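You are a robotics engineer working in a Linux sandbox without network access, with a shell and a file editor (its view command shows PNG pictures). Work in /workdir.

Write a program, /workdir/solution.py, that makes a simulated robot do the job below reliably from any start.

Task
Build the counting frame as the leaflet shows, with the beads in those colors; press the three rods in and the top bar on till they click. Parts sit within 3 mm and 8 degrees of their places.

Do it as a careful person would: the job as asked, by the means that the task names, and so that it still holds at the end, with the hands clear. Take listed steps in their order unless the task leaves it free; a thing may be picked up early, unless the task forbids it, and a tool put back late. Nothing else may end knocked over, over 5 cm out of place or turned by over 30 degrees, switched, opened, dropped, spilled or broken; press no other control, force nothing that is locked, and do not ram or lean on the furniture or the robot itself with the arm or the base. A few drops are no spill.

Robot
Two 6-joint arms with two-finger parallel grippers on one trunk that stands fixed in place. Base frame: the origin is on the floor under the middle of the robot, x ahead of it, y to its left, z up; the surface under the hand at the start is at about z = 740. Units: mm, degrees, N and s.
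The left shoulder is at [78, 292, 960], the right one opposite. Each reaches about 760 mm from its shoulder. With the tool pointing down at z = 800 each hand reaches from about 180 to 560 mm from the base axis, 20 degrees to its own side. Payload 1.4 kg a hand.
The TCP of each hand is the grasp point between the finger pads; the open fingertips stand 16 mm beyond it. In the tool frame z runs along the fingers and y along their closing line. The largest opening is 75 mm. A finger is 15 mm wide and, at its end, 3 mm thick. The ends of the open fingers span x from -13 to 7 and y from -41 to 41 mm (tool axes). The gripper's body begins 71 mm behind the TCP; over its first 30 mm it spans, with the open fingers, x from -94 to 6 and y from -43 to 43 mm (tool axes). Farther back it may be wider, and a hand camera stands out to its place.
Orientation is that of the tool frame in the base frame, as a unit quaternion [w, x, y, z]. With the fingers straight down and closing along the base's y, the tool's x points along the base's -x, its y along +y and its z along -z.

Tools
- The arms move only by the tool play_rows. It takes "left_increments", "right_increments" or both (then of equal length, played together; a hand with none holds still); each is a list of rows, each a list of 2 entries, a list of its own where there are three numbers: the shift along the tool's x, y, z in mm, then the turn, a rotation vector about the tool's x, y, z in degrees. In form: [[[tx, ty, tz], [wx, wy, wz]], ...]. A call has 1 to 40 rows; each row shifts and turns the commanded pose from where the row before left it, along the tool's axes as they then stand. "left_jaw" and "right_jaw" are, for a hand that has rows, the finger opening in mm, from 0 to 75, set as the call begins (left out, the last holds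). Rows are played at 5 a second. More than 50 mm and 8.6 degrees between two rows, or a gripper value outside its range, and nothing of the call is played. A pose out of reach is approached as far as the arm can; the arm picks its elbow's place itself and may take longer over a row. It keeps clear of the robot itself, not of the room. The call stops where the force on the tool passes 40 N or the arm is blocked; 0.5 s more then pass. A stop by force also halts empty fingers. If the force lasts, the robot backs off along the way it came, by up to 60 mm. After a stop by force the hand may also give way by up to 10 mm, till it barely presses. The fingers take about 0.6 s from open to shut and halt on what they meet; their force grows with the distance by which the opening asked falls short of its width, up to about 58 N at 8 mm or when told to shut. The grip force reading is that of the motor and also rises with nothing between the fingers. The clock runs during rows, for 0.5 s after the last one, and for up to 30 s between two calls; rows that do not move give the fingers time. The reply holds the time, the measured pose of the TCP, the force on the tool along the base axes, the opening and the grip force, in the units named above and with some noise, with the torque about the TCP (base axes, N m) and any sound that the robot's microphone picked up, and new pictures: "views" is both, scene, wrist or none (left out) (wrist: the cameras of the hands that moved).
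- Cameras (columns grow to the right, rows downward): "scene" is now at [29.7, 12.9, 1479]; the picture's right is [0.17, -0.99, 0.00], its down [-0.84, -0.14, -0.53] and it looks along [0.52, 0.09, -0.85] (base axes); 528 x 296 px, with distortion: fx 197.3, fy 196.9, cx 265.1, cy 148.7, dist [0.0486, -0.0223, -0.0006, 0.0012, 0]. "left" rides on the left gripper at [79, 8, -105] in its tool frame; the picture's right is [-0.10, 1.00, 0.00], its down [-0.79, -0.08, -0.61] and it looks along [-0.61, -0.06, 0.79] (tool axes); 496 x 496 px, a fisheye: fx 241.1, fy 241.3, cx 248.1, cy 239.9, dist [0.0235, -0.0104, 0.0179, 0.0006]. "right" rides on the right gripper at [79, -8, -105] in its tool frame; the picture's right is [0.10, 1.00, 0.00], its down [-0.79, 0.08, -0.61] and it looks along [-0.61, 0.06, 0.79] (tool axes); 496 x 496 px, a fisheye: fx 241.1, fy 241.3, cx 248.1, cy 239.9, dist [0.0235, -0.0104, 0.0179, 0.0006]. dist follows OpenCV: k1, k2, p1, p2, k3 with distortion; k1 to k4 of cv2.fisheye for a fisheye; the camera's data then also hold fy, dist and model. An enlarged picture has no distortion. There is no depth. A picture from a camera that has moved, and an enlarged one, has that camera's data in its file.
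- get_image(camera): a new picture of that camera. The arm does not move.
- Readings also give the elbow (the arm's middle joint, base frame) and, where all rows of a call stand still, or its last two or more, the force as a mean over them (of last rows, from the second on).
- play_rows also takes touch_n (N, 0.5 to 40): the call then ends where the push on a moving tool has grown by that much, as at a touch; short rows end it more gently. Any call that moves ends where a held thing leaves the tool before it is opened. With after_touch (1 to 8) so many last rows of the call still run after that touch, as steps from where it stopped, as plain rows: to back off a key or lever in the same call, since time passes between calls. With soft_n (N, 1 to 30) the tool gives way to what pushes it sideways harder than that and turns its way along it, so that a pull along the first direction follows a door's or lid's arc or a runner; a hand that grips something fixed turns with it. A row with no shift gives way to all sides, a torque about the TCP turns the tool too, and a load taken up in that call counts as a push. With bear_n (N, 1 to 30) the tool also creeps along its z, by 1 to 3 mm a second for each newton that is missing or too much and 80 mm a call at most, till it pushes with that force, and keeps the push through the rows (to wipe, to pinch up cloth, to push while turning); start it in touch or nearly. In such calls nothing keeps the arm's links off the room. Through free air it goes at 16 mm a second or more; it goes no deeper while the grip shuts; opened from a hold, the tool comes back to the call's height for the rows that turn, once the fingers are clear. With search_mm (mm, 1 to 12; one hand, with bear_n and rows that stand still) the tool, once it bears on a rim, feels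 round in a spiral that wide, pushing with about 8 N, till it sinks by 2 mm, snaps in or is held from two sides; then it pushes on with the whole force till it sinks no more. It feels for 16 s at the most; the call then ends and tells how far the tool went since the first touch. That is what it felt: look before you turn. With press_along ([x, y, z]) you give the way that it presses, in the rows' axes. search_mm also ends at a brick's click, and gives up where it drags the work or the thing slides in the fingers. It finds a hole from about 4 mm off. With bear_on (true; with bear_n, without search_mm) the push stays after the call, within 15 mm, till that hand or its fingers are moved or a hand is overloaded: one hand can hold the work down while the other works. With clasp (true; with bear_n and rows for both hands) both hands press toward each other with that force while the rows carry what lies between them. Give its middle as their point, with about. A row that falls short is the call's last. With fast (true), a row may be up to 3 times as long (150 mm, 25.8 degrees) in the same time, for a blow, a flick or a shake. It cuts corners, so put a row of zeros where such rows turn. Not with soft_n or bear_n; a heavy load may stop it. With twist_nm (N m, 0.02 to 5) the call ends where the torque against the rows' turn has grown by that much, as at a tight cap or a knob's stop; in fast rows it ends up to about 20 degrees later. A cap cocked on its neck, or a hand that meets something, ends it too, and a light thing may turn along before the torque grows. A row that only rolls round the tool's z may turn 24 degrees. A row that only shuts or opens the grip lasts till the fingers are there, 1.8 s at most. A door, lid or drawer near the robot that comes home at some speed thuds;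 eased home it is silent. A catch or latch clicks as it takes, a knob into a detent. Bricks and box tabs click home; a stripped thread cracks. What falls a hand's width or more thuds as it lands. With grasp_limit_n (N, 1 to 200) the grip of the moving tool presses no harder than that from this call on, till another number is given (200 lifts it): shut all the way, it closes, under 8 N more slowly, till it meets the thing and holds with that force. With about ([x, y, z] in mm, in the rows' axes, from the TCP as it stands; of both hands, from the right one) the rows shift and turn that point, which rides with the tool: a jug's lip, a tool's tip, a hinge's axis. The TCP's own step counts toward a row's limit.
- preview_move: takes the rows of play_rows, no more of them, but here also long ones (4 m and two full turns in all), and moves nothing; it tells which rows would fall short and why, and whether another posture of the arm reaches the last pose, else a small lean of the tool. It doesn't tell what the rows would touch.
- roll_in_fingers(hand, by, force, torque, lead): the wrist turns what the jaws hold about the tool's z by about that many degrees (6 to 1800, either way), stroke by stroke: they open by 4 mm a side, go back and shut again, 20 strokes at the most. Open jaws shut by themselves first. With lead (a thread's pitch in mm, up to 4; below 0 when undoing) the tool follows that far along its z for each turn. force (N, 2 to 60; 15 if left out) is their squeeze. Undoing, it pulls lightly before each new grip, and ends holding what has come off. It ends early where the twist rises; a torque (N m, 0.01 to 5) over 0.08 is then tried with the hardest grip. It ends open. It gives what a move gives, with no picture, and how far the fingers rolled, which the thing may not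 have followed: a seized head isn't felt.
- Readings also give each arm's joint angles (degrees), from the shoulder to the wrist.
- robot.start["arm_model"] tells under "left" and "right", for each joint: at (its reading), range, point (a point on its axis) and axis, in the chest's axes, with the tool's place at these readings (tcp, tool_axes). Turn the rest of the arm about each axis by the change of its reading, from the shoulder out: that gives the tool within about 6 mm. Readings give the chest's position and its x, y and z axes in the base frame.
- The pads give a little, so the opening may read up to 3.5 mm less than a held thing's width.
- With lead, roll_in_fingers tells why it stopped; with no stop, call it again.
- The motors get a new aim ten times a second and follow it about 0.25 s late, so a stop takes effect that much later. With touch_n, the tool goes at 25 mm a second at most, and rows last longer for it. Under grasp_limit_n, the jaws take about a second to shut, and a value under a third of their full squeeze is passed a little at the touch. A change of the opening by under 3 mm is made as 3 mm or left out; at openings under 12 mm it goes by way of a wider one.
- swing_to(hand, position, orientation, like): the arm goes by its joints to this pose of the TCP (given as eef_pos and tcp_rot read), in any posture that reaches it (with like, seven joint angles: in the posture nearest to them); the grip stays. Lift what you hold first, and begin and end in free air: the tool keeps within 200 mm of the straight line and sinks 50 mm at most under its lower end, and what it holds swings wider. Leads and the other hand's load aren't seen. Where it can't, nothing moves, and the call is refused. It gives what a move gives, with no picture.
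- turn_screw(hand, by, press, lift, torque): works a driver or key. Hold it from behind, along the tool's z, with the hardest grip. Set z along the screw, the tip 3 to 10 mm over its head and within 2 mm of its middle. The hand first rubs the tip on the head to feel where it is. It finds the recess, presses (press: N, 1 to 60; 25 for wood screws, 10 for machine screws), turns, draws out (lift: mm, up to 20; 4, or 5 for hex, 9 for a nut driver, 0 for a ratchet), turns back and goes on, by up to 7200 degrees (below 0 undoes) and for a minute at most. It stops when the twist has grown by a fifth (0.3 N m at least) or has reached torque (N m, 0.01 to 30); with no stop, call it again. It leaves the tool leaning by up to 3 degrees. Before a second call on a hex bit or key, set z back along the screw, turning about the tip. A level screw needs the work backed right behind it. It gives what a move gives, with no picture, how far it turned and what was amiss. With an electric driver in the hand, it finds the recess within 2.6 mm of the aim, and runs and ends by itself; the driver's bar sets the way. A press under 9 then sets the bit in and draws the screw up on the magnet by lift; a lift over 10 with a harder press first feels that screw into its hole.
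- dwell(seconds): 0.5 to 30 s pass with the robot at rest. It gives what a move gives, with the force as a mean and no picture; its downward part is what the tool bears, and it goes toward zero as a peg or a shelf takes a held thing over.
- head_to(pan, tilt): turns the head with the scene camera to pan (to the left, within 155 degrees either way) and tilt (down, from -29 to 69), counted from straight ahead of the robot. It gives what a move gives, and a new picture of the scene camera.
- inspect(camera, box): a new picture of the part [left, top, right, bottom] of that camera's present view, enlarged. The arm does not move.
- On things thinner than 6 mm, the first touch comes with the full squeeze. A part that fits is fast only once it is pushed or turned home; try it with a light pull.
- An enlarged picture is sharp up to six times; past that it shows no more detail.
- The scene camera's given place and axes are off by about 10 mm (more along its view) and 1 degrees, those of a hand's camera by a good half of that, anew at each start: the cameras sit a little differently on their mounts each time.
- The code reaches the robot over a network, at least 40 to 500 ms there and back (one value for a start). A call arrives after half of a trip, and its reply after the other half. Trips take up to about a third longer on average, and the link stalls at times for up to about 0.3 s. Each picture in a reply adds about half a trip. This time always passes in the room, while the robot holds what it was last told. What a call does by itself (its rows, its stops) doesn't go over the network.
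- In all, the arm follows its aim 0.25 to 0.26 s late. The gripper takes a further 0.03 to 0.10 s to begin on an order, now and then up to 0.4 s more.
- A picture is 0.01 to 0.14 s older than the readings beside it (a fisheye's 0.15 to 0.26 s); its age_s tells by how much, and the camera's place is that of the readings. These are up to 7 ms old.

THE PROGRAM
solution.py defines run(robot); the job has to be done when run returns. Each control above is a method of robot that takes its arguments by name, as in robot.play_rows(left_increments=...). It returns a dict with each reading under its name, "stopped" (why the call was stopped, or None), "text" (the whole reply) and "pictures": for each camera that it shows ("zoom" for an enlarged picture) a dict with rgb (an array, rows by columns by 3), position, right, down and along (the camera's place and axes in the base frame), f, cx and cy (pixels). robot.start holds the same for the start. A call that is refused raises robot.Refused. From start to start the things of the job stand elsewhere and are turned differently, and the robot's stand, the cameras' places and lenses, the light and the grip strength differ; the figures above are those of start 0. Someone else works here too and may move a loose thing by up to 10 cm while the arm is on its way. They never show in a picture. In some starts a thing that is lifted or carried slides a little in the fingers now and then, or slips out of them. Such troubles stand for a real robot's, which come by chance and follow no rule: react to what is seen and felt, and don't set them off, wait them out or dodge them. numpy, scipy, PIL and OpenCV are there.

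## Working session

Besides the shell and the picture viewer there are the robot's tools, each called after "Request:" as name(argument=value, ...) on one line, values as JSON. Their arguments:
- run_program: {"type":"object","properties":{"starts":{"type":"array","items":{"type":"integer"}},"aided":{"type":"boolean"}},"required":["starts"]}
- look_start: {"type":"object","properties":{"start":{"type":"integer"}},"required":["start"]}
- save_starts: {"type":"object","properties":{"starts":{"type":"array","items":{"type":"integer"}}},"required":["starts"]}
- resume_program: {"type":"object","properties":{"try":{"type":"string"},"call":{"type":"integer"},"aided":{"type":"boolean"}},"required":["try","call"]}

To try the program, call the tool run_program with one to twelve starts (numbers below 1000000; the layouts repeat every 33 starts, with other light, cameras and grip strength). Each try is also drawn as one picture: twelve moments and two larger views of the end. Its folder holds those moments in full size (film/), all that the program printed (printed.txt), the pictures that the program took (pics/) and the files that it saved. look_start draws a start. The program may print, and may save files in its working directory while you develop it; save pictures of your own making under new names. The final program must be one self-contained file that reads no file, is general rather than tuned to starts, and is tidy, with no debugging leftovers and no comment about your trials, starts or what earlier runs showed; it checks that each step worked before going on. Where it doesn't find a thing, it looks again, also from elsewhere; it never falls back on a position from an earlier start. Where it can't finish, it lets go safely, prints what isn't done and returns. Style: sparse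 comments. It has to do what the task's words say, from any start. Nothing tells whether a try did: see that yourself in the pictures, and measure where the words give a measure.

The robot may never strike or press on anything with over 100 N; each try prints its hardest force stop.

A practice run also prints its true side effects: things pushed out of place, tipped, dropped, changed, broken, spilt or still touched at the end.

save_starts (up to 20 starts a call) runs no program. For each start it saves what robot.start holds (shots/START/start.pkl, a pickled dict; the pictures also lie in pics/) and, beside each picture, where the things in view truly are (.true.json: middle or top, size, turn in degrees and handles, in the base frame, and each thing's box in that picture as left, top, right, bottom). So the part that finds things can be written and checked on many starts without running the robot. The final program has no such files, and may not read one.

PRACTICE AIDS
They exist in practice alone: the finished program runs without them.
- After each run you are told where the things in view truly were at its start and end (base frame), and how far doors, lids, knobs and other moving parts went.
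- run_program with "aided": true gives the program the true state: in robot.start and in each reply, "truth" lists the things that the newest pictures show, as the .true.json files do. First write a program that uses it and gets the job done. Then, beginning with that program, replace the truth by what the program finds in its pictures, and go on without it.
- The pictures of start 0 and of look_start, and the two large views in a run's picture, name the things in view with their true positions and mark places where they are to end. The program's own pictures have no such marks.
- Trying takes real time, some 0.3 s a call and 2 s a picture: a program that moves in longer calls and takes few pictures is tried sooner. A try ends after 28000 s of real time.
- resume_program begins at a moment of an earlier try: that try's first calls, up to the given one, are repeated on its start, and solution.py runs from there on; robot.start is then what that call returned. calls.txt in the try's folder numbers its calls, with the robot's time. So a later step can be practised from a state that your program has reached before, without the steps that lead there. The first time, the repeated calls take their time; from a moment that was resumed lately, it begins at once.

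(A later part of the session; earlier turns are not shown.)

```bash
cd /workdir && cat src/h_job.py
```

```text
# ---------------------------------------------------------------- the job

STEPS = ([("rod", c, 0) for c in range(3)]
         + [(colour, c, level) for c, colour in enumerate(COLUMNS) for level in range(4)]
         + [("beam", 1, 0)] + [("yellow", c, 0) for c in range(3)] + [("bar", 1, 0)])
PARKED = {name: frame((210, 470 * s, 1000), tool_turn(20 * s, 0)) for name, s in SIDE.items()}
SIGHTINGS = (((330, 170, 960), -15, 0), ((360, 20, 940), -70, 15),
             ((330, 280, 880), 0, -10), ((430, 240, 900), -20, 35))
IN_HAND = np.array([2, 0.3, 2, 0.7, 3, 0.7])
TRIES = 7


class Job(World):
    def __init__(self, robot):
        super().__init__(robot)
        self.fitted, self.busy, self.pics = {}, None, []

    # ------------------------------------------------------------ moving and looking

    def park(self, arm):
        if norm(arm.miss(PARKED[arm.name])) > 25:
            self.travel(arm, PARKED[arm.name], alone=False)

    def travel(self, arm, goal, gap=None, alone=True):
        for other in self.arms:
            if alone and other is not arm:
                self.park(other)
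        body = Body(arm, max(arm.gap, gap or 0), arm.held, arm.held and arm.held.own)
        stops, room = route(arm, goal, body, self.balls())
        if room < 0: note(f"room{room:.0f}") #dbg
        if room < -12:
            raise Trouble("there is no clear way")
        qs = [arm.joints(chain(arm.name, q)[0])[0] for q in sweep(arm.name, stops, 30)]
        qs.insert(-1, 0.25 * qs[max(len(qs) - 2, 0)] + 0.75 * qs[-1])
        arm.go(qs, gap)

    def settle(self, arm, T, within, about=(0, 0, 0)):
        for _ in range(3):
            if norm(arm.miss(T, about) * (1, 1, 0.5)) > within:
                arm.line(T, 6)
        if norm(arm.miss(T, about)) > 3: note("m", arm.miss(T, about)) #dbg

    def look(self, arm, *things, others=0, closely=None):
        """Takes pictures, which have to show these things; returns how far off they were."""
        pic = self.photo(arm)
        self.pics = [pic]
        if closely is not None:
            corner = np.clip(pic.project(closely) - 80, 0, pic.size - 160)
            self.pics.append(self.photo(arm, np.r_[corner, corner + 160]))
        before = [inv(arm.pose) @ t.pose for t in things]
        for thing in [t for t in self.in_view(pic) if t not in things][:others]:
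            self.sight(arm, [pic], thing)
        for thing in things:
            least = 0.4 if thing is arm.held else 0.5
            fit = self.sight(arm, self.pics, thing, least)
            if not fit:
                note("retry", thing.kind, f"p{self.robot.n}") #dbg
                thing.loosen((6, 0, 6, 0, 10, 0) if thing is arm.held else SET_DOWN)
                self.belief.forget(arm.index[REST], 2.5 * WOBBLE, 0.7)
                fit = self.sight(arm, self.pics, thing, least)
            if not fit:
                raise Trouble(f"the {thing.kind} part is not where it was")
            if fit.share < least + 0.12: note(f"{thing.kind[:2]}{fit.share * 100:.0f}") #dbg
        off = max(norm((inv(arm.pose) @ t.pose - T)[:3, 3]) for t, T in zip(things, before))
        if off > 3: note(f"d{off:.0f}") #dbg
        return off

    def survey(self):
        for arm in self.arms:
            self.park(arm)
        whole, pics = self.scene_pictures()
        for thing in self.placed():
            if not self.sight(self.head, pics, thing, 0.55) and not self.hidden(self.head, whole, thing):
                note("lost", thing.kind, thing.pose[:2, 3].round()) #dbg
                thing.lose()
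        self.hints = []
        self.find(self.head, pics)
        self.map_clutter(whole)
        if self.lost(): note("missing", [t.kind for t in self.lost()]) #dbg

    def lookout(self, point):
        """An arm and a pose from which its camera looks freely at this point of the table."""
        balls, best = self.balls(), (np.inf, None, None)
        tall = balls[(balls[:, 2] > TABLE + 16) & (norm(balls[:, :3] - point, axis=1) > 25)]
        for arm in self.arms:
            body = Body(arm, 75, arm.held, arm.held and arm.held.own)
            for yaw, tilt, away, up in itertools.product(range(-60, 61, 20), (0, 20, 40), (0, 50, 110), (130, 200)):
                T = frame(point + spin(2, yaw) @ (-away, 0, up), tool_turn(yaw, tilt))
                eye = (T @ arm.nominal)[:3, 3]
                ray = unit(eye - point)
                if not -25 < np.degrees(np.arccos(ray[2])) - tilt < 25:
                    continue
                free = np.min(norm(np.cross(tall[:, :3] - point, ray), axis=1) - tall[:, 3], initial=25)
                cost = norm(eye - point) / 100 - free / 6 + 5 * bool(arm.held)
                if cost < best[0]:
                    best = min(best, (cost + cost_at(arm, body, balls, [T]), arm, T), key=lambda view: view[0])
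        return best[1:]

    def search(self, found):
        """Looks with the hands' cameras at likely places, then all over, till enough is found."""
        places = [p for _, kind, p in sorted(self.hints, key=lambda hint: -hint[0]) if self.lost(kind)][:6]
        places += [t.last for t in self.lost() if t.last is not None]
        places += [(x, y, 0) for x in (640, 480, 320) for y in (-80, 100, -260, 280)]
        for x, y, _ in places:
            if found():
                return
            arm, T = self.lookout(np.array([x, y, TABLE + 8]))
            note("search", round(x), round(y)) #dbg
            if arm:
                self.travel(arm, T, None if arm.held else 75)
                pic = self.photo(arm)
                for thing in self.in_view(pic)[:4]:
                    self.sight(arm, [pic], thing)
                self.find(arm, [pic])

    def calibrate(self, arm):
        s = SIDE[arm.name]
        for i, (place, yaw, tilt) in enumerate(SIGHTINGS):
            self.travel(arm, frame(np.multiply(place, (1, s, 1)), tool_turn(yaw * s, tilt)), 75 if i < 2 else 36)
            pic = self.photo(arm)
            self.sight_fingers(arm, [pic])
            if i < 2:
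                self.get_bearings(arm, pic)
            seen = [self.sight(arm, [pic], t) for t in self.in_view(self.placed_picture(arm, pic), 360)[:9]]
            if sum(map(bool, seen)) < 0.6 * len(seen): note(f"{sum(map(bool, seen))}/{len(seen)}") #dbg

    def recover(self):
        """Backs out of tight places, sees what the hands still hold, and looks at it all anew."""
        for arm in self.arms:
            arm.wait()
            if arm.held and not arm.grips(arm.held):
                note("DROPPED") #dbg
                arm.held.lose()
                arm.held = None
            if arm.way_out:
                (T, gap), arm.way_out = arm.way_out, None
                if not arm.held:
                    arm.wait(jaw=gap)
                arm.line(T)
        self.survey()

    # ------------------------------------------------------------ taking and laying down

    def approach(self, hold, gap):
        """Brings the fingers to a thing, by sight."""
        arm, thing = hold.arm, hold.thing.holder or hold.thing
        note(f"{arm.name[0].upper()}{hold.key}".replace(" ", "")) #dbg
        self.travel(arm, hold.tool(1), gap)
        arm.way_out = (hold.tool(1), gap)
        for _ in range(3):
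            try:
                off = self.look(arm, thing, others=2)
            except Trouble:
                thing.lose()
                self.find(arm, self.pics)
                raise
            arm.line(hold.tool(0.7), 8)
            if off < 2.5:
                break
        arm.line(hold.tool(), 8)
        self.settle(arm, hold.tool(), 1.8)

    def grip(self, hold):
        hold.arm.wait(4, jaw=0)
        if not hold.arm.grips(hold.thing):
            raise Trouble(f"the fingers missed the {hold.thing.kind} part")

    def take(self, hold):
        arm, thing = hold.arm, hold.thing
        self.approach(hold, OPEN[thing.shape])
        before = arm.pose
        self.grip(hold)
        own = inv(arm.pose) @ thing.pose
        y, z = np.array([0, 1, 0]), unit(own[:3, 2] * (1, 0, 1))
        thing.put(frame(own[:3, 3] * (1, 0, 1), np.c_[np.cross(y, z), y, z]), IN_HAND, arm)
        thing.loosen(np.multiply((0.5, 0, 0.5, 0, 0, 0), norm(arm.miss(before) @ before[:3, :3] * (1, 0, 1))))
        arm.held, arm.tries = thing, 0
        arm.way_out = (raised(arm.pose, 42) if thing.kind == "rod" else shifted(arm.pose, hold.away), OPEN[thing.shape])
        self.back_out(arm)

    def back_out(self, arm):
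        arm.line(arm.way_out[0], 10)
        arm.way_out = None

    def spots(self, arm, thing):
        """Poses where a thing could lie on the table clear of all else, the handiest first."""
        balls = self.balls(thing)
        others, ground = cKDTree(balls[balls[:, 2] < TABLE + 60, :2]), cKDTree(self.ground)
        found = []
        for x, y in self.ground[::7]:
            for yaw in (0,) if thing.shape == "bead" else range(0, 360 if thing.kind == "rod" else 180, 30):
                T = lying(thing.kind, x, y, yaw)
                P = carry(T, thing.model.balls[:, :3])[:, :2]
                room = others.query(P)[0].min()
                if room > 24 and ground.query(P)[0].max() < 8:
                    reach = np.hypot(x - 60, y - 300 * SIDE[arm.name])
                    found.append((abs(reach - 460) / 100 + abs(y) / 400 + 30 / min(room, 60), T))
        return [T for _, T in sorted(found, key=lambda pair: pair[0])]

    def lay_for(self, arm, thing, G, seat=None):
        """A pose to lay a thing in with this grip, from where it can be brought to the seat."""
        balls, puts, tried = self.balls(thing), {}, []
        stand_in = Thing(thing.kind, Belief())
        for spot in self.spots(arm, thing):
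            if any(norm((spot - T)[:3, 3]) < 30 and np.allclose(spot[:3, :3], T[:3, :3]) for T in tried):
                continue
            cost, T = best_lay(arm, thing, G, spot, balls)
            if cost < 5:
                stand_in.put(T)
                if seat is None or plan(self.arms, [stand_in], seat, self.foot.pose, lambda _: balls, puts)[1]:
                    return T
                tried.append(spot)
                if len(tried) > 12:
                    break
        return None

    def lay_down(self, arm, T):
        thing = arm.held
        note("lay", T[:2, 3].round()) #dbg
        self.travel(arm, raised(T, 40) @ inv(thing.own))
        arm.way_out = (arm.pose, OPEN[thing.shape])
        pic = self.photo(arm)
        for seen in [thing] + self.in_view(pic)[:4]:
            self.sight(arm, [pic], seen, 0.4)
        arm.line(raised(T, 10) @ inv(thing.own), 10)
        arm.line(raised(T, -1) @ inv(thing.own), 4)
        arm.wait(jaw=OPEN[thing.shape])
        thing.lay(frame((*thing.pose[:2, 3], T[2, 3]), T[:3, :3]), SET_DOWN)
        arm.held = None
        self.back_out(arm)

    def relay(self, things, seat):
        """Moves one of these things to where it is handier, if it can."""
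        for thing in things:
            options = holds(self.arms, thing, self.balls(thing))
            for hold in list({(h.arm, h.key): h for h in options[::-1]}.values())[::-1][:6]:
                T = self.lay_for(hold.arm, thing, hold.G, seat)
                if T is not None:
                    self.take(hold)
                    self.lay_down(hold.arm, best_lay(hold.arm, thing, inv(thing.own), T, self.balls())[1])
                    return True
        return False

    def rake(self, things):
        """Pulls one of these things nearer with the shut fingertips, if it can."""
        for thing in things:
            choice = thing.kind != "rod" and best_rake(self.arms, thing, self.balls(thing), self.ground)
            if choice:
                (hold, by, T), arm = choice, choice[0].arm
                note("rake", thing.kind, thing.pose[:2, 3].round(), by[:2].round()) #dbg
                self.approach(hold, 0)
                arm.way_out = (shifted(hold.tool(1), by / 2), 0)
                pull = (shifted(hold.tool(), by), unit(by) - 3 * UP, int(norm(by) / 4))
                arm.press([(hold.tool(), -3 * UP, 4), pull], (7.8, 0, 16))
                arm.way_out = (raised(arm.pose, 35), 0)
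                self.back_out(arm)
                thing.lose()
                thing.last = T[:3, 3]
                self.find(arm, [self.photo(arm)])
                self.survey()
                return True
        return False

    def haul(self):
        """Pulls the foot a little nearer by one of its posts."""
        choice = best_haul(self.arms, self.foot, self.balls(self.foot))
        if not choice:
            raise Trouble("the foot is out of reach")
        (hold, by, T), arm = choice, choice[0].arm
        note("haul", round(bar_reach(self.arms, self.foot.pose)), by[:2].round(), T[:2, 3].round(), round(yaw_of(T))) #dbg
        self.approach(hold, OPEN["foot"])
        self.grip(hold)
        way, goal = unit(by), shifted(arm.pose, by)
        arm.press([(arm.pose, 5 * way, 3), (goal, 6 * way, int(norm(by) / 4))])
        for force in (8, 10, 12, 14):
            if arm.miss(goal) @ way > 6:
                arm.press([(goal, force * way, 3)])
        note(arm.miss(goal)) #dbg
        arm.press([(arm.pose, 0 * way, 4)])
        arm.way_out = (shifted(arm.pose, hold.away), OPEN["foot"])
        arm.wait(jaw=OPEN["foot"])
        self.back_out(arm)
        self.foot.lay(T, (8, 8, 0.4, 0.3, 0.3, 4))
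        self.survey()
        note(self.foot.pose[:2, 3].round(), round(yaw_of(self.foot.pose))) #dbg

    def is_awkward(self, thing):
        """Whether a part lies where the growing frame would put it out of reach."""
        built = joined([("foot", np.eye(4))] + [(step[0], seat_for(*step)) for step in STEPS[:-2]])
        later = [built.balls_at(self.foot.pose), self.balls(thing, self.foot, self.rack)]
        options = holds(self.arms, thing, np.vstack(later + [MODELS["rack"].balls_at(t.pose) for t in self.placed("rack")]))
        return not options or options[0].cost > 5

    def lay_out(self):
        """Moves the parts that would be hard to get at later."""
        self.empty_hands()
        self.find_foot()
        for thing in self.things:
            for _ in range(3):
                if thing.kind in ("foot", "rack", "rod") or thing.base is None or not self.is_awkward(thing):
                    break
                note("behind", thing.kind, thing.pose[:2, 3].round()) #dbg
                if not (self.relay([thing], None) or self.rake([thing])):
                    break

    def find_foot(self):
        """Makes sure that the foot's place is known, and within reach."""
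        for _ in range(6):
            self.search(lambda: self.foot.base is not None)
            if self.foot.base is None:
                raise Trouble("the foot can't be found")
            if bar_reach(self.arms, self.foot.pose) > (4 if self.fitted else 10):
                return
            self.empty_hands()
            self.haul()

    def fetch(self, kind, seat):
        """Returns an arm that holds such a part in a way that can bring it to the seat."""
        for arm in self.arms:
            if arm.held and (arm.held.kind != kind or arm.tries >= 2 or self.put_for(arm, seat)[0] == np.inf):
                self.put_away(arm)
            if arm.held:
                return arm

        def loose():
            return [t for t in self.things if t.kind == kind and t.base is not None
                    and t not in self.fitted.values() and (t.holder or t).base is not None]

        for _ in range(6):
            self.search(loose)
            hold = plan(self.arms, loose(), seat, self.foot.pose, self.balls, {})[1]
            if hold:
                self.take(hold)
                return hold.arm
            if not (self.relay(loose(), seat) or self.rake(loose())):
                break
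        raise Trouble(f"no {kind} part is within reach" if loose() else f"a {kind} part can't be found")

    def put_away(self, arm):
        T = self.lay_for(arm, arm.held, inv(arm.held.own))
        if T is None:
            raise Trouble(f"there is no place to lay the {arm.held.kind} part down")
        self.lay_down(arm, T)

    # ------------------------------------------------------------ fitting

    def put_for(self, arm, seat):
        return best_put(arm, arm.held, inv(arm.held.own), seat, self.foot.pose, self.balls())

    def mount(self, arm, step):
        """Brings the held part to its seat on the frame and lets go of it."""
        thing, seat = arm.held, seat_for(*step)
        cost, yaw, choice = self.put_for(arm, seat)
        arm.tries += 1
        if cost == np.inf:
            raise Trouble(f"the {thing.kind} part can't be brought to its place like this")
        top, gap = entry(thing, seat), WIDTH[thing.shape] + (16 if thing.kind == "rod" else 6)
        if thing.kind != "rod": note(f"^{choice:.0f}") #dbg

        def aim(height, lean=0 * UP, aside=0):
            T = raised(self.foot.pose @ seat @ flat(0, 0, 0, yaw), height)
            return shifted(leaning(T, lean), aside) @ inv(thing.own)

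        def height():
            point = ROD_END * (thing.kind == "rod")
            off = carry(thing.pose, point) - carry(self.foot.pose @ seat, point)
            return off[2] if norm(off[:2]) < 9 else top

        self.travel(arm, aim(top + 14))
        arm.way_out = (aim(top + 14), gap)
        (self.plug if thing.kind == "rod" else self.thread)(arm, aim, height, top, choice)
        arm.way_out = (backed(arm.pose) if thing.kind == "rod" else aim(top + 14), gap)
        arm.wait(jaw=gap)
        arm.held, self.fitted[step] = None, thing
        thing.put(seat, holder=self.foot)
        self.back_out(arm)

    def press_home(self, arm, clicks):
        """Presses the held part down ever harder, till more than so many clicks were heard."""
        T, about = arm.pose, arm.held.own[:3, 3]
        for force in range(6, 35, 4):
            if arm.clicks > clicks or norm(arm.miss(T, about)) > 6 + 0.8 * force:
                break
            arm.press([(T, -force * UP, 4)], about)
        note(f"F{force - 4}:{norm(arm.miss(T, about)):.0f}") #dbg
        arm.press([(T, 0 * UP, 6)], about)
        return arm.clicks > clicks

    def thread(self, arm, aim, height, top, release):
        """Lowers a bead or a bar over the tips and down to where it is let go."""
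        thing, clicks = arm.held, arm.clicks
        for _ in range(4):
            for _ in range(3):
                off = self.look(arm, thing, self.foot, closely=raised(thing.pose, -15)[:3, 3])
                arm.line(aim(top + 7), 5)
                if off < 1.5:
                    break
            self.settle(arm, aim(top + 7), 1.0)
            for level in sorted({max(top - 16, release), release}, reverse=True):
                arm.line(aim(level), 4 if level >= top - 16 else 8)
                if thing.shape != "bead": note(arm.miss(aim(level))) #dbg
                for push in (1, 2, 3, 2, 3, 4):
                    if height() > top - 4:
                        way = unit(arm.miss(aim(top), thing.own[:3, 3]) * (1, 1, 0))
                        arm.press([(aim(top - 3), push * way - 2 * UP, 4)], thing.own[:3, 3])
                        note("n", arm.miss(aim(top), thing.own[:3, 3])) #dbg
                if height() > level + 5:
                    arm.line(aim(level - 2), 4)
                if height() > level + 5:
                    note(f"stuck{top - height():.0f}") #dbg
                    break
            else:
                if thing.kind != "bar" or self.press_home(arm, clicks):
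                    return
            arm.line(aim(top + 14), 8)
            thing.loosen(IN_HAND)
        raise Trouble(f"the {thing.kind} part doesn't go on")

    def plug(self, arm, aim, height, top, lean):
        """Sets a rod's leaning end on the rim of its hole, slides it in, rights it and presses."""
        rod, lean, clicks = arm.held, np.array(lean), arm.clicks
        way = unit(lean)
        for dither in (0, 0, 1.5, -1.5, 3, -3):
            side = dither * np.cross(UP, way)
            start = side - 5 * way
            for _ in range(3):
                arm.line(aim(top + 10, lean, start), 6)
                if self.look(arm, rod, self.foot, closely=carry(rod.pose, ROD_END + 10 * UP)) < 2:
                    break
            end = carry(rod.own, ROD_END)
            arm.line(aim(top + 4, lean, start), 3)
            self.settle(arm, aim(top + 4, lean, start), 1.2, end)
            arm.press([(aim(top, lean, start), 0 * UP, 3), (aim(top - 1, lean, start), -1.5 * UP, 2)], end)
            for push in (0, 0.6, 1.2, 1.8):
                arm.press([(aim(top - 1, lean, side), push * way - 2.5 * UP, 3)], end)
                if arm.miss(aim(top), end) @ way < -4:
                    break
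            else:
                arm.press([(aim(top - 3), 1.5 * way - 3 * UP, 8), (aim(top - 6), -3 * UP, 3)], end)
            if height() < top - 3:
                arm.press([(aim(2), -3 * UP, 4)], end)
                if height() < top - 6 and self.press_home(arm, clicks):
                    return
            note(f"miss{height():.0f}") #dbg
            arm.line(raised(arm.pose, top + 12 - height()), 4)
            rod.loosen(IN_HAND / 2)
        raise Trouble("a rod doesn't go into its hole")

    def is_seated(self, arm, step):
        """Looks at a seat from the frame's long side, from several places if need be."""
        kind, seat = step[0], seat_for(*step)
        body, balls = Body(arm, max(arm.gap, 30)), self.balls()
        square, upper = wrap(yaw_of(self.foot.pose) + 90, 180), raised(seat, half_height(kind))[:3, 3]
        for yaws in ((0, -15, 15, -30, 30), (25, 40, 10), (-25, -40, -10)):
            point = carry(self.foot.pose, upper)
            views = [(frame(point + spin(2, square + yaw) @ (-away, 0, up), tool_turn(square + yaw, 46)),
                      (abs(yaw - yaws[0]) + away + up) / 20)
                     for yaw in yaws for away in (60, 90) for up in (35, 60, 100)]
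            cost, i = min((extra + cost_at(arm, body, balls, [T]), i) for i, (T, extra) in enumerate(views))
            if cost < np.inf:
                self.travel(arm, views[i][0], max(arm.gap, 30))
                self.look(arm, self.foot, closely=point if kind in BEADS else None)
                if self.shows_seated(arm, self.pics, kind, seat):
                    return True
        return False

    # ------------------------------------------------------------ the whole

    def begin(self):
        for arm in self.arms:
            arm.line(PARKED[arm.name], 30)
        self.robot.head_to(pan=-6, tilt=60)
        self.survey()
        for arm in self.arms:
            self.calibrate(arm)
        self.search(lambda: not self.lost())

    def do(self, step):
        self.find_foot()
        if step not in self.fitted:
            self.busy = self.fetch(step[0], seat_for(*step))
            self.mount(self.busy, step)
        if not self.is_seated(self.busy, step):
            self.fitted.pop(step).lose()
            raise Trouble(f"the {step[0]} part is not in its place")

    def persist(self, action, *arguments):
        """Does something, again and again after trouble; returns the last trouble if it fails."""
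        trouble = None
        for _ in range(TRIES):
            try:
                if trouble:
                    self.recover()
                action(*arguments)
                return None
            except (Trouble, self.robot.Refused) as error:
                note(f"\n  !! #{len(self.robot.log)} p{self.robot.n} {error} !!") #dbg
                trouble = error
        return trouble

    def empty_hands(self):
        for arm in self.arms:
            if arm.held:
                self.put_away(arm)

    def withdraw(self):
        self.empty_hands()
        for arm in self.arms:
            self.park(arm)

    def build(self):
        trouble = self.persist(self.begin) or self.persist(self.lay_out)
        for step in STEPS:
            note(f"|{step[0][:2]}{step[1]}{step[2]}") #dbg
            trouble = trouble or self.persist(self.do, step)
            if trouble:
                print(f"Not finished, as {trouble}. Still to be fitted:",
                      ", ".join(s[0] for s in STEPS[STEPS.index(step):]))
                break
        else:
            print("The counting frame is built.")
        self.persist(self.withdraw)


def run(robot):
    Job(robot).build()
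```

```bash
cd /workdir && cat src/e_arm.py src/f_world.py
```

```text
# ---------------------------------------------------------------- arms

DOWN = np.diag([-1.0, 1.0, -1.0])
UPPER, FORE, KINK = 264.0, np.hypot(245, 60), np.degrees(np.arctan2(60, 245))
LIMITS = np.array([[-148, 173], [-88, 118], [2, 155], [-88, 88], [2, 178], [-118, 118]], float)
FRICTION = np.array([[0.25, 0.17, 0.15, 0.36, 0.36, 0.33], [0, 0.068, 0.08, 0.23, 0.16, 0]])
BACKLASH = np.array([0.19, 0.08, 0.05, 0.06, 0.08, 0.12])
STIFFNESS = np.radians([80, 80, 80, 10, 10, 10])

# an arm's unknowns: joint offsets, sag under its weight, seat of its base and camera, and the rest
OFFSETS, SAG, BASE, MOUNT, REST = (slice(i, i + 6) for i in range(0, 30, 6))
WOBBLE = np.array([0.7, 0.7, 0.7, 0.18, 0.18, 0.18])
ERROR_MEAN = np.r_[0, 0.4, 0.4, 0, 0, 0, 0, 0.05, -0.06, 0.6, 1.5, 0, 0, 0, -2, 0, -1.1, 0, np.zeros(12)]
ERROR_SPREAD = np.r_[1.5, 0.6, 0.8, 3.5, 2.5, 3, 0.01, 0.04, 0.1, 0.25, 0.5, 0.01,
                     18, 7, 5, 0.3, 0.4, 1.8, 4, 4, 8, 0.5, 0.5, 0.5, WOBBLE]
MOST_MISREAD = 9.0


class Trouble(Exception):
    """A step did not go as it should."""


def chain(hand, q):
    """The tool's pose, and the shoulder, elbow and two wrist points."""
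    s = SIDE[hand]
    R = spin(2, -s * q[0])
    points = [np.array([60, 300 * s, 960]) + R[:, 0] * 20]
    for angle, link in ((q[1], (0, 0, UPPER)), (q[2] - 90, (245, 0, 60)), (q[3] - 90, (0, 0, -74))):
        R = R @ spin(1, angle)
        points.append(points[-1] + R @ link)
    R = R @ spin(0, s * (q[4] - 90)) @ spin(2, s * q[5])
    return frame(points[-1] + R @ (-44, 0, -166.3), R @ DOWN), points


def solve(hand, T):
    """Joint angles for a pose, and the reach to spare (below zero where there is none)."""
    s = SIDE[hand]
    w = T[:3, 3] - 166.3 * T[:3, 2] - 44 * T[:3, 0] - (60, 300 * s, 960)
    yaw = np.degrees(np.arctan2(w[1], w[0]))
    M = spin(2, -yaw) @ T[:3, :3] @ DOWN
    pitch = np.arctan2(M[0, 2], M[2, 2])
    r, z = np.hypot(w[0], w[1]) - 20 + 74 * np.sin(pitch), w[2] + 74 * np.cos(pitch)
    span = np.hypot(r, z)
    d = np.clip(span, 30, UPPER + FORE - 1e-6)
    lift = np.degrees(np.arctan2(r, z) - np.arccos((UPPER**2 + d * d - FORE**2) / (2 * UPPER * d)))
    bend = 180 + KINK - np.degrees(np.arccos((UPPER**2 + FORE**2 - d * d) / (2 * UPPER * FORE)))
    q = np.array([-s * yaw, lift, bend, np.degrees(pitch) - lift - bend + 180,
                  90 - s * np.degrees(np.arcsin(np.clip(M[1, 2], -1, 1))),
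                  s * np.degrees(np.arctan2(M[1, 0], M[1, 1]))])
    room = min((q - LIMITS[:, 0]).min(), (LIMITS[:, 1] - q).min())
    return q, min(UPPER + FORE - span, 4 * (room - 3))


def mechanics(hand, q, about=(0, 0, 0)):
    """A point of the tool, its motion for a degree of each joint, and the torques of the arm's weight."""
    T, p = chain(hand, q)
    s, point = SIDE[hand], carry(T, about)
    out = spin(2, -s * q[0])
    axes = np.array([-s * UP, *[out[:, 1]] * 3, s * out @ spin(1, q[1:4].sum() - 180)[:, 0], -s * T[:3, 2]])
    levers = np.cross(axes, point - np.array([(60, 300 * s, 960), *p, p[3]]))
    masses = np.array([1.1, 0.95, 0.4, 0.9])[:, None] * 9.81e-3
    centres = np.array(p[1:] + [carry(T, (-44, 0, -130))])
    pitching = [((centres[i:] - p[i]) * masses[i:]).sum(0) @ out[:, 0] for i in range(3)]
    rolling = -s * masses[3, 0] * ((centres[3] - p[3]) @ out[:, 1])
    return point, np.hstack([np.radians(levers), axes]).T, np.array([0, *pitching, rolling, 0])


def misreading(hand, q, x):
    """How far the joints truly stand from their readings."""
    point, J, weight = mechanics(hand, q)
    shift, twist = np.split(x[BASE], 2)
    motion = np.r_[shift + np.cross(np.radians(twist), point - (60, 300 * SIDE[hand], 960)), twist]
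    seated = np.linalg.solve(J.T @ J + 1e-4 * np.eye(6), J.T @ motion)
    return x[OFFSETS] + x[SAG] * weight + seated / max(1, np.abs(seated).max() / MOST_MISREAD)


def bending(hand, q, force, about):
    """How far past q the joints must aim for a point of the tool to push with this force."""
    return np.degrees(mechanics(hand, q, about)[1][:3].T @ force) / 1000 / STIFFNESS


def tool_turn(yaw, tilt):
    """Fingers down and closing level, leaning by tilt toward the heading yaw."""
    return spin(2, yaw) @ spin(1, -tilt) @ DOWN


def pose_read(reply, hand):
    w, x, y, z = reply[hand + "_tcp_rot"]
    return frame(reply[hand + "_eef_pos"], Rotation.from_quat([x, y, z, w]).as_matrix())


class Belief:
    """One Gaussian over the errors of arms and cameras and the places of things."""

    def __init__(self):
        self.x, self.P = np.zeros(0), np.zeros((0, 0))

    def add(self, spread):
        n, k = len(self.x), len(spread)
        self.x, self.P = np.r_[self.x, np.zeros(k)], np.pad(self.P, (0, k))
        index = np.arange(n, n + k)
        self.forget(index, spread)
        return index

    def forget(self, index, spread, keep=0.0):
        self.x[index] *= keep
        self.P[index] *= keep
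        self.P[:, index] *= keep
        self.P[index, index] += (1 - keep**2) * np.square(spread)

    def surprise(self, index, J, r):
        S = J @ self.P[np.ix_(index, index)] @ J.T + np.eye(len(r))
        return r @ np.linalg.solve(S, r)

    def update(self, index, J, r):
        """Takes in that J times the change of x[index] is r, with unit noise."""
        PJ = self.P[:, index] @ J.T
        K = PJ @ np.linalg.inv(J @ PJ[index] + np.eye(len(r)))
        self.x += K @ r
        self.P -= K @ PJ.T
        self.P = (self.P + self.P.T) / 2


class Head:
    name, held = "scene", None

    def __init__(self, start, belief):
        self.belief, self.index = belief, belief.add([7, 7, 14, 0.8, 0.8, 0.8])
        self.grey = grey_of(start["pictures"]["scene"]["rgb"])

    def camera(self, read, x):
        return read @ step(x)


class Arm:
    """One arm. Its poses are true ones: the readings put right by what the camera has shown."""

    def __init__(self, name, robot, belief):
        self.name, self.robot, self.belief = name, robot, belief
        self.index = belief.add(ERROR_SPREAD)
        belief.x[self.index] = ERROR_MEAN
        self.expect_true_ahead()
        data = robot.start["pictures"][name]
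        self.grey = grey_of(data["rgb"])
        self.nominal = inv(pose_read(robot.start, name)) @ Picture(data, self.grey).read
        self.command = self.q = solve(name, pose_read(robot.start, name))[0]
        self.held = self.goal = self.strain = self.way_out = None
        self.clicks = self.tries = 0
        self.lag, self.slack, self.trail = np.zeros(6), np.zeros(6), []
        self.take_in(robot.start)

    def expect_true_ahead(self):
        """The readings of the TCP are nearly true straight ahead of the shoulder."""
        for reach, z in ((300, 800), (440, 880)):
            T = frame((reach, 300 * SIDE[self.name], z), DOWN)
            q, x = solve(self.name, T)[0], self.belief.x[self.index]
            J = [(self.tool(q, x + 0.01 * e) - self.tool(q, x))[:3, 3] / 0.01 for e in np.eye(len(x))]
            self.belief.update(self.index, np.transpose(J) / 2, (T - self.tool(q, x))[:3, 3] / 2)

    def take_in(self, reply):
        """Takes the readings, less the backlash that the way here has taken up."""
        q = solve(self.name, pose_read(reply, self.name))[0]
        trail = np.array([self.q + self.slack] + (self.trail or [q]))
        trail += np.outer(np.linspace(0, 1, len(trail)), q - trail[-1])
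        for change in np.diff(trail, axis=0):
            self.slack = np.clip(self.slack + change, -BACKLASH, BACKLASH)
        self.belief.forget(self.index[REST], WOBBLE, np.exp(-norm(q - self.slack - self.q) / 25))
        self.q, self.reply, self.trail = q - self.slack, reply, []
        self.gap = max(reply[self.name + "_gripper_width"], 0.0)

    def tool(self, q, x):
        return chain(self.name, q + misreading(self.name, q, x))[0] @ step(x[REST])

    def camera(self, read, x):
        q = solve(self.name, read @ inv(self.nominal))[0] - self.slack
        return self.tool(q, x) @ self.mount(x)

    def mount(self, x):
        return self.nominal @ step(x[MOUNT])

    @property
    def pose(self):
        return self.tool(self.q, self.belief.x[self.index])

    def joints(self, T, rounds=4):
        """The readings at which the tool truly is at T, and the reach to spare."""
        x = self.belief.x[self.index]
        true, spare = solve(self.name, T @ inv(step(x[REST])))
        q = true
        for _ in range(rounds if spare > -10 else 0):
            q = true - misreading(self.name, np.maximum(q, (-180, -180, KINK + 4, -180, 4, -180)), x)
        return q, min(spare, 4 * min((q - LIMITS[:, 0]).min() - 2, (LIMITS[:, 1] - q).min() - 2),
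                      spare + 4 * min(min(q[2], true[2]) - KINK - 8, 0))

    def band(self, q):
        """How far the command leads each joint as it moves."""
        return BACKLASH + FRICTION[0] + FRICTION[1] * np.abs(mechanics(self.name, q)[2])

    def rows_through(self, qs, bends=None):
        """Rows through these readings, each led by the lag that friction will cause."""
        if self.strain is None:
            self.goal = self.q
        last, rows = chain(self.name, self.command)[0], []
        for i, q in enumerate(qs):
            band = self.band(q)
            self.lag = np.clip(self.lag + 4 * (q - self.goal), -band, band)
            self.goal, self.strain = q, None if bends is None else bends[i]
            self.command = q + self.lag + (0 if bends is None else bends[i])
            self.trail.append(q)
            aim = chain(self.name, self.command)[0]
            size = step_of(inv(last) @ aim)
            n = int(max(norm(size[:3]) / 48, norm(size[3:]) / 8.3)) + 1
            for T in [between(last, aim, (k + 1) / n) for k in range(n)]:
                v = step_of(inv(last) @ T)
                rows.append([v[:3].tolist(), v[3:].tolist()])
                last = T
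        return rows

    def go(self, qs, jaw=None):
        """Moves through these readings; what it misses by corrects the idea of the commanded pose."""
        self.play(self.rows_through(qs), jaw)
        short = (self.goal - self.q) * (np.abs(self.lag) > self.band(self.goal) - 0.02)
        size = norm(mechanics(self.name, self.q)[1][:3] @ short)
        self.command = self.command - 0.35 * short / max(1, size / 5)

    def press(self, stages, about=(0, 0, 0)):
        """Goes through stages of pose, force at a point of the tool, and rows to get there."""
        q = self.q if self.strain is None else self.goal
        bend, qs, bends = np.zeros(6) if self.strain is None else self.strain, [], []
        for T, force, rows in stages:
            q1 = self.joints(T)[0]
            bend1 = bending(self.name, q1, np.array(force, float), about)
            qs += list(np.linspace(q, q1, rows + 1)[1:])
            bends += list(np.linspace(bend, bend1, rows + 1)[1:])
            q, bend = q1, bend1
        self.play(self.rows_through(qs, bends))

    def play(self, rows, jaw=None):
        options = {} if jaw is None else {self.name + "_jaw": float(np.clip(jaw, 0, 75))}
        for i in range(0, len(rows), 40):
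            reply = self.robot.play_rows(**{self.name + "_increments": rows[i:i + 40]}, **options)
            self.clicks += any(sound in str(reply.get("heard")) for sound in ("click", "snap"))
            why = reply["stopped"] or next((v for key, v in reply.items() if "out of reach" in key), None)
            if why:
                self.trail = []
                self.take_in(reply)
                self.command, self.lag, self.strain = self.q, np.zeros(6), None
                raise Trouble(f"the {self.name} arm stopped: {why}")
        self.take_in(reply)

    def wait(self, rows=3, jaw=None):
        self.play([[[0, 0, 0], [0, 0, 0]]] * rows, jaw)

    def line(self, T, pace=12.0):
        """Goes straight to T by so many mm a row."""
        start = self.pose
        size = step_of(inv(start) @ T)
        n = int(max(norm(size[:3]) / pace, norm(size[3:]) / 4)) + 1
        self.go([self.joints(between(start, T, s))[0] for s in [*np.arange(1, n) / n, 1 - 0.25 / n, 1]])

    def grips(self, thing):
        return -4.5 < self.gap - WIDTH[thing.shape] < 2.5

    def miss(self, T, about=(0, 0, 0)):
        return carry(T, about) - carry(self.pose, about)


# ---------------------------------------------------------------- what is where

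BEADS = {"red": 4, "blue": 4, "green": 4, "yellow": 3}
BOXES = {"foot": ("tan", 200, 90, PLATE), "rack": ("brown", 124, 44, 20),
         "beam": ("white", 190, 28, 12), "bar": ("orange", 190, 32, 15), "rod": ("tan", 140, 12, 6)}
FRESH = (40, 40, 0.4, 0.3, 0.3, 10)
FIXED = (0.01,) * 6
SET_DOWN = (4, 4, 0.4, 0.3, 0.3, 3)
LEAFLET_SLOPE = 0.45
SCENE = block((190, 800), (-580, 460), (TABLE,))


def half_height(kind):
    return HALF_HEIGHT["bead" if kind in BEADS else kind]


def lying(kind, x, y, yaw=0.0):
    if kind == "rod":
        return frame((x, y, TABLE + 6), spin(2, yaw) @ spin(1, 90))
    return flat(x, y, TABLE + half_height(kind), yaw)


def seat_for(kind, column=1, level=0):
    z = {"rod": ROD_FOOT + ROD / 2, "beam": SHOULDER + 6, "yellow": SHOULDER + 20,
         "bar": NECK + 8.5}.get(kind, PLATE + 8 + 16 * level)
    return frame(((column - 1) * PITCH, 0, z))


def slot(i):
    return frame(((i - 1) * RACK_PITCH, 0, RACK_FLOOR + ROD / 2))


class Thing:
    """A part with its pose in the base frame or in that of the hand or part that holds it."""

    def __init__(self, kind, belief):
        self.kind, self.belief, self.index = kind, belief, belief.add(np.ones(6))
        self.shape = "bead" if kind in BEADS else kind
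        self.base = self.holder = self.last = None
        self.model, self.parts = MODELS.get(kind), []

    def put(self, T, spread=FIXED, holder=None):
        holders = [h for h in (self.holder, holder) if isinstance(h, Thing)]
        self.base, self.holder = T, holder
        self.belief.forget(self.index, spread)
        for h in holders:
            h.parts = [t for t in h.parts if t is not self] + [self] * (h is holder)
            h.model = joined([(h.kind, np.eye(4))] + [(t.kind, t.base) for t in h.parts])

    def lay(self, T, spread):
        """Puts it on the table; the spread is given as for a thing whose z points up."""
        self.put(T, np.take(spread, (2, 1, 0, 5, 4, 3)) if self.kind == "rod" else spread)

    def lose(self):
        self.last = self.pose[:3, 3]
        self.put(None)

    def loosen(self, spread):
        self.belief.P[self.index, self.index] += np.square(spread)

    @property
    def own(self):
        return self.base @ step(self.belief.x[self.index])

    @property
    def pose(self):
        return self.holder.pose @ self.own if self.holder else self.own


class World:
    def __init__(self, robot):
        self.robot, self.belief = robot, Belief()
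        self.head = Head(robot.start, self.belief)
        self.arms = [Arm(name, robot, self.belief) for name in HANDS]
        kinds = list(BOXES) + ["rod"] * 2 + [c for c, n in BEADS.items() for _ in range(n)]
        self.things = [Thing(kind, self.belief) for kind in kinds]
        self.foot, self.rack = self.things[:2]
        self.fingers = Thing("fingers", self.belief)
        for i, rod in enumerate(t for t in self.things if t.kind == "rod"):
            rod.put(slot(i), holder=self.rack)
        self.clutter, self.ground, self.hints = np.zeros((0, 4)), np.zeros((0, 2)), []

    def placed(self, kind=None):
        """What is known to be on the table itself."""
        return [t for t in self.things
                if t.base is not None and not t.holder and kind in (None, t.kind)]

    def lost(self, kind=None):
        return [t for t in self.things if t.base is None and kind in (None, t.kind)]

    def balls(self, *without):
        return np.vstack([t.model.balls_at(t.pose) for t in self.placed() if t not in without]
                         + [self.clutter])

    # ------------------------------------------------------------ looking

    def photo(self, eye, box=None):
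        if box is None:
            data = self.robot.get_image(camera=eye.name)["pictures"][eye.name]
        else:
            data = self.robot.inspect(camera=eye.name, box=[int(v) for v in box])["pictures"]["zoom"]
        return self.placed_picture(eye, Picture(data, eye.grey))

    def placed_picture(self, eye, pic):
        pic.pose = eye.camera(pic.read, self.belief.x[eye.index])
        return pic

    def relation(self, eye, pic, thing):
        """A thing's pose in the camera's frame, and how that changes with the unknowns."""
        index, n = np.r_[eye.index, thing.index], len(eye.index)

        def seen(x):
            camera = eye.mount(x[:n]) if thing.holder is eye else eye.camera(pic.read, x[:n])
            return inv(camera) @ thing.base @ step(x[n:])

        x = self.belief.x[index]
        T = seen(x)
        J = [step_of(inv(T) @ seen(x + 0.01 * e)) / 0.01 for e in np.eye(len(x))]
        return T, np.transpose(J), index

    def screens(self, eye, pic, thing, T):
        """The solids that may hide a thing that lies at T in the camera's frame."""
        camera = self.placed_picture(eye, pic).pose
        groups = [(t.model.solids, inv(t.pose) @ camera, 0.8)
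                  for t in self.placed() + [eye.held] if t and t is not thing]
        if eye is not self.head and thing is not self.fingers:
            groups.append((hand_solids(eye.name, round(eye.gap))[:7], eye.mount(self.belief.x[eye.index]), 0.8))
        aim, near = carry(T, thing.model.centre), []
        wide = np.arcsin(min(1.0, (thing.model.radius + 10) / norm(aim)))
        for solids, to_solid, margin in groups:
            for solid in solids:
                c = carry(inv(to_solid), solid.centre)
                apart = np.arccos(np.clip(unit(c) @ unit(aim), -1, 1))
                if (apart < wide + np.arcsin(min(1.0, solid.radius / norm(c)))
                        and norm(c) - solid.radius < norm(aim) + thing.model.radius):
                    near.append((solid, to_solid, margin))
        return near

    def sight(self, eye, pics, thing, least=0.5, gate=40.0):
        """Fits a thing where it is believed to be and, if it is there, learns from that."""
        T, J, index = self.relation(eye, pics[0], thing)
        S = J @ self.belief.P[np.ix_(index, index)] @ J.T
        doubt = np.sqrt(np.diag(S))
        lever = 0 if thing.kind in BEADS else np.radians(norm(doubt[3:])) * thing.model.radius / 2
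        reach = np.clip(2.5 * np.hypot(doubt[:3].max(), lever), 4, 14)
        cover = 4 * S + np.diag([0.5, 0.5, 0.5, 0.1, 0.1, 0.1])
        fit = Fit(pics, thing.model, T, cover, self.screens(eye, pics[0], thing, T), reach)
        if fit.share < least or fit.count < 12:
            return None
        W, r = fit.finding([0.2 + norm(T[:3, 3]) / 1000] * 3 + [1.0 if thing.kind in BEADS else 0.2] * 3)
        if self.belief.surprise(index, W @ J, r) > gate:
            return None
        self.belief.update(index, W @ J, r)
        return fit

    def sight_fingers(self, arm, pics):
        self.fingers.model = finger_model(arm.gap)
        self.fingers.put(np.eye(4), (0.3, 0.3, 0.3, 0.1, 0.1, 0.1), arm)
        return self.sight(arm, pics, self.fingers, 0.4)

    def hidden(self, eye, pic, thing):
        T = self.relation(eye, pic, thing)[0]
        free, shown = (len(visible_edges(pic, thing.model, T, screens)[0])
                       for screens in ((), self.screens(eye, pic, thing, T)))
        return shown <= 0.6 * free

    def shows_seated(self, arm, pics, kind, seat):
        """Whether a part of this kind is at this seat of the frame; None if that can't be seen."""
        camera = self.placed_picture(arm, pics[0]).pose
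        T = inv(camera) @ self.foot.pose @ seat
        others = joined([("foot", np.eye(4))] + [(t.kind, t.base) for t in self.foot.parts
                                                 if not np.allclose(t.base, seat)])
        screens = [(solid, inv(self.foot.pose) @ camera, 0.3) for solid in others.solids]
        screens += [(solid, arm.mount(self.belief.x[arm.index]), 0.8)
                    for solid in hand_solids(arm.name, round(arm.gap))[:7]]
        if kind not in BEADS:
            fit = Fit(pics, MODELS[kind], T, np.diag(np.square([0.7, 0.7, 5, 1, 2, 0.5])), screens, 7)
            off = step_of(inv(T) @ fit.pose)
            if fit.share < .75 or abs(off[2]) + 1.4 * abs(off[4]) > 2: note(f"seat {fit.share:.2f}/{fit.count}", off[[2, 4]]) #dbg
            return fit.share > 0.5 and abs(off[2]) + 1.4 * abs(off[4]) < 3.5 if fit.count or fit.share else None
        toward = unit(inv(T)[:3, 3] * (1, 1, 0))
        P = carry(T, [17 * spin(2, a) @ toward + z * UP for a in (-10, 0, 10) for z in (-2, 0, 2)])
        for solid, to_solid, margin in screens:
            P = P[~solid.hides(to_solid[:3, 3], carry(to_solid, P), margin)] if len(P) else P
        uv = pics[-1].pixels(P)
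        uv = uv[pics[-1].shows(uv)]
        if len(uv) >= 5 and likeness(pics[-1].sample(uv[None]), kind).mean() < .8: note(f"seat {likeness(pics[-1].sample(uv[None]), kind).mean():.2f}") #dbg
        return likeness(pics[-1].sample(uv[None]), kind).mean() > 0.45 if len(uv) >= 5 else None

    def in_view(self, pic, within=330):
        """The things that a picture shows, nearest first."""
        centres = [(carry(inv(pic.pose) @ t.pose, t.model.centre), t) for t in self.placed()]
        return [t for c, t in sorted(centres, key=lambda pair: norm(pair[0]))
                if 0 < c[2] and norm(c) < within and pic.shows(pic.pixels(c), 30)]

    def get_bearings(self, arm, pic):
        """Puts a rough idea of the camera's place right by the pattern of the beads."""
        view, pairs = TopView([self.placed_picture(arm, pic)]), []
        beads = [t for t in self.in_view(pic, 480) if t.kind in BEADS]
        spots = {c: view.discs(c) for c in BEADS}
        index, n = np.concatenate([arm.index] + [t.index for t in beads]), len(arm.index)
        for k, bead in enumerate(beads):
            T, J, _ = self.relation(arm, pic, bead)
            across = aligning(UP, unit(T[:3, 3]))[:, :2].T
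            H = np.zeros((2, len(index)))
            H[:, :n], H[:, n + 6 * k:n + 6 * k + 6] = np.split(across @ T[:3, :3] @ J[:3] / 3, [n], 1)
            for spot in spots[bead.kind]:
                ray = unit(carry(inv(pic.pose), spot[:3, 3]))
                pairs.append((k, H, across @ ray * norm(T[:3, 3]) / 3))
        if not pairs:
            return 0
        owner, H, r = (np.array(x) for x in zip(*pairs))
        P, best = self.belief.P[np.ix_(index, index)], (0, [])
        for first in range(len(pairs)):
            x, C, taken, score, i = np.zeros(len(index)), P, [], 0.0, first
            while True:
                S = H @ C @ H.transpose(0, 2, 1) + np.eye(2)
                miss = r - H @ x
                far = np.sum(miss * np.linalg.solve(S, miss[..., None])[..., 0], 1)
                far[np.isin(owner, owner[taken])] = np.inf
                i = far.argmin() if taken else i
                if far[i] > 12:
                    break
                K = C @ H[i].T @ np.linalg.inv(S[i])
                x, C = x + K @ miss[i], C - K @ H[i] @ C
                taken, score = taken + [i], score + 12 - far[i]
            best = max(best, (score, taken))
        if len(best[1]) >= 3:
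            self.belief.update(index, np.vstack(H[best[1]]), np.concatenate(r[best[1]]))
        return len(best[1])

    # ------------------------------------------------------------ finding

    def try_at(self, eye, pics, thing, T):
        guess = inv(self.placed_picture(eye, pics[0]).pose) @ T
        cover = np.diag(np.square([8, 8, 8, 2, 2, 4]))
        return Fit(pics, thing.model, guess, cover, self.screens(eye, pics[0], thing, guess), 9)

    def places_for(self, kind, view):
        if kind in BEADS:
            return view.discs(kind)
        colour, length, width, top = BOXES[kind]
        return [lying(kind, x, y, yaw + half) for x, y, yaw in view.oblongs(colour, length, width, TABLE + top)
                for half in ((0,) if kind in ("beam", "bar") else (0, 180))]

    def is_taken(self, T):
        return any(solid.distance(carry(inv(t.pose), T[:3, 3])) < (8 if t.kind in BEADS else 2)
                   for t in self.placed() for solid in t.model.solids)

    def find(self, eye, pics):
        """Looks anywhere on the table for the things that have no known place."""
        view = TopView([self.placed_picture(eye, pic) for pic in pics])
        for kind in list(BOXES) + list(BEADS):
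            if not self.lost(kind):
                continue
            self.placed_picture(eye, pics[0])
            first = self.lost(kind)[0]
            fits = [(self.try_at(eye, pics, first, T), T) for T in self.places_for(kind, view)]
            far = [0 if first.last is None else max(0, norm(T[:2, 3] - first.last[:2]) - 120) for _, T in fits]
            for i in np.argsort([d / 800 - fit.share * fit.count**0.3 for d, (fit, _) in zip(far, fits)]):
                fit, T = fits[i]
                if fit.share < 0.4 or self.is_taken(T) or not self.lost(kind):
                    continue
                thing = self.lost(kind)[0]
                if fit.share > 0.74 and fit.count >= 18:
                    thing.lay(T, FRESH)
                    if self.sight(eye, pics, thing, 0.6):
                        continue
                    thing.put(None)
                if eye is self.head:
                    self.hints.append((fit.share, kind, T[:3, 3]))

    def scene_pictures(self):
        whole = self.photo(self.head)
        uv = whole.project(SCENE)
        low, high = np.maximum(uv.min(0), 0), np.minimum(uv.max(0), whole.size)
        size = (high - low) / (3, 2)
        corners = [low + size * (i, j) for i in range(3) for j in range(2)]
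        return whole, [self.photo(self.head, np.r_[np.maximum(c - 3, 0), np.minimum(c + size + 3, whole.size)])
                       for c in corners]

    def map_clutter(self, whole):
        """Fills with balls all that the scene camera can't tell from standing on the table."""
        rgb = self.placed_picture(self.head, whole).rgb
        grid = block(np.arange(150, 900, 8), np.arange(-620, 621, 8), (TABLE,)).reshape(94, -1, 3)

        def at(image, z):
            uv = whole.project(grid + UP * z).astype(np.float32)
            return cv2.remap(image.astype(np.float32), uv, None, cv2.INTER_NEAREST)

        rgb = rgb / np.median(at(rgb, 0)[25:60, 45:110], (0, 1))
        s, v = cv2.cvtColor(rgb, cv2.COLOR_RGB2HSV)[..., 1], rgb[..., 0]
        odd = ((s > 0.36) | (v < 0.4) | (v > 1.2)).astype(np.uint8)
        for thing in self.placed():
            for solid in thing.model.solids:
                outline = cv2.convexHull(whole.project(carry(thing.pose, solid.points)).round().astype(np.int32))
                cv2.fillConvexPoly(odd, outline, 0)
                cv2.polylines(odd, [outline], True, 0, 4)
        bare = at((s < 0.33) & (v > 0.7) & (v < 1.2), 0) > 0
        odd = cv2.morphologyEx(odd, cv2.MORPH_CLOSE, np.ones((5, 5), np.uint8))
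        odd = cv2.morphologyEx(odd, cv2.MORPH_OPEN, np.ones((2, 2), np.uint8))
        layers = np.arange(4, 330, 12)
        filled = np.logical_and.accumulate([at(odd, z) > 0 for z in layers]) & (np.cumsum(bare, 0) >= 4)
        leaflet = cv2.dilate(filled[17].astype(np.uint8), np.ones((15, 5), np.uint8))
        balls = []
        for z, here, above in zip(layers, filled, filled[1:]):
            inside = cv2.erode(here.astype(np.uint8), np.ones((3, 3), np.uint8)) > 0
            skin = here & ~(inside & above | (z > 40) & (np.cumsum(here, 0) > 6))
            balls.append(grid[skin] + UP * z + np.outer(leaflet[skin], (LEAFLET_SLOPE * z, 0, 0)))
        P = np.vstack(balls)
        self.clutter = np.c_[P, np.full(len(P), 6.0)]
        if len(self.placed()) > 10 and not len(self.ground):
            hull = ConvexHull(np.vstack([t.model.balls_at(t.pose)[:, :2] for t in self.placed()])).equations
            self.ground = grid[(grid[..., :2] @ hull[:, :2].T + hull[:, 2]).max(-1) < 0][:, :2]
```

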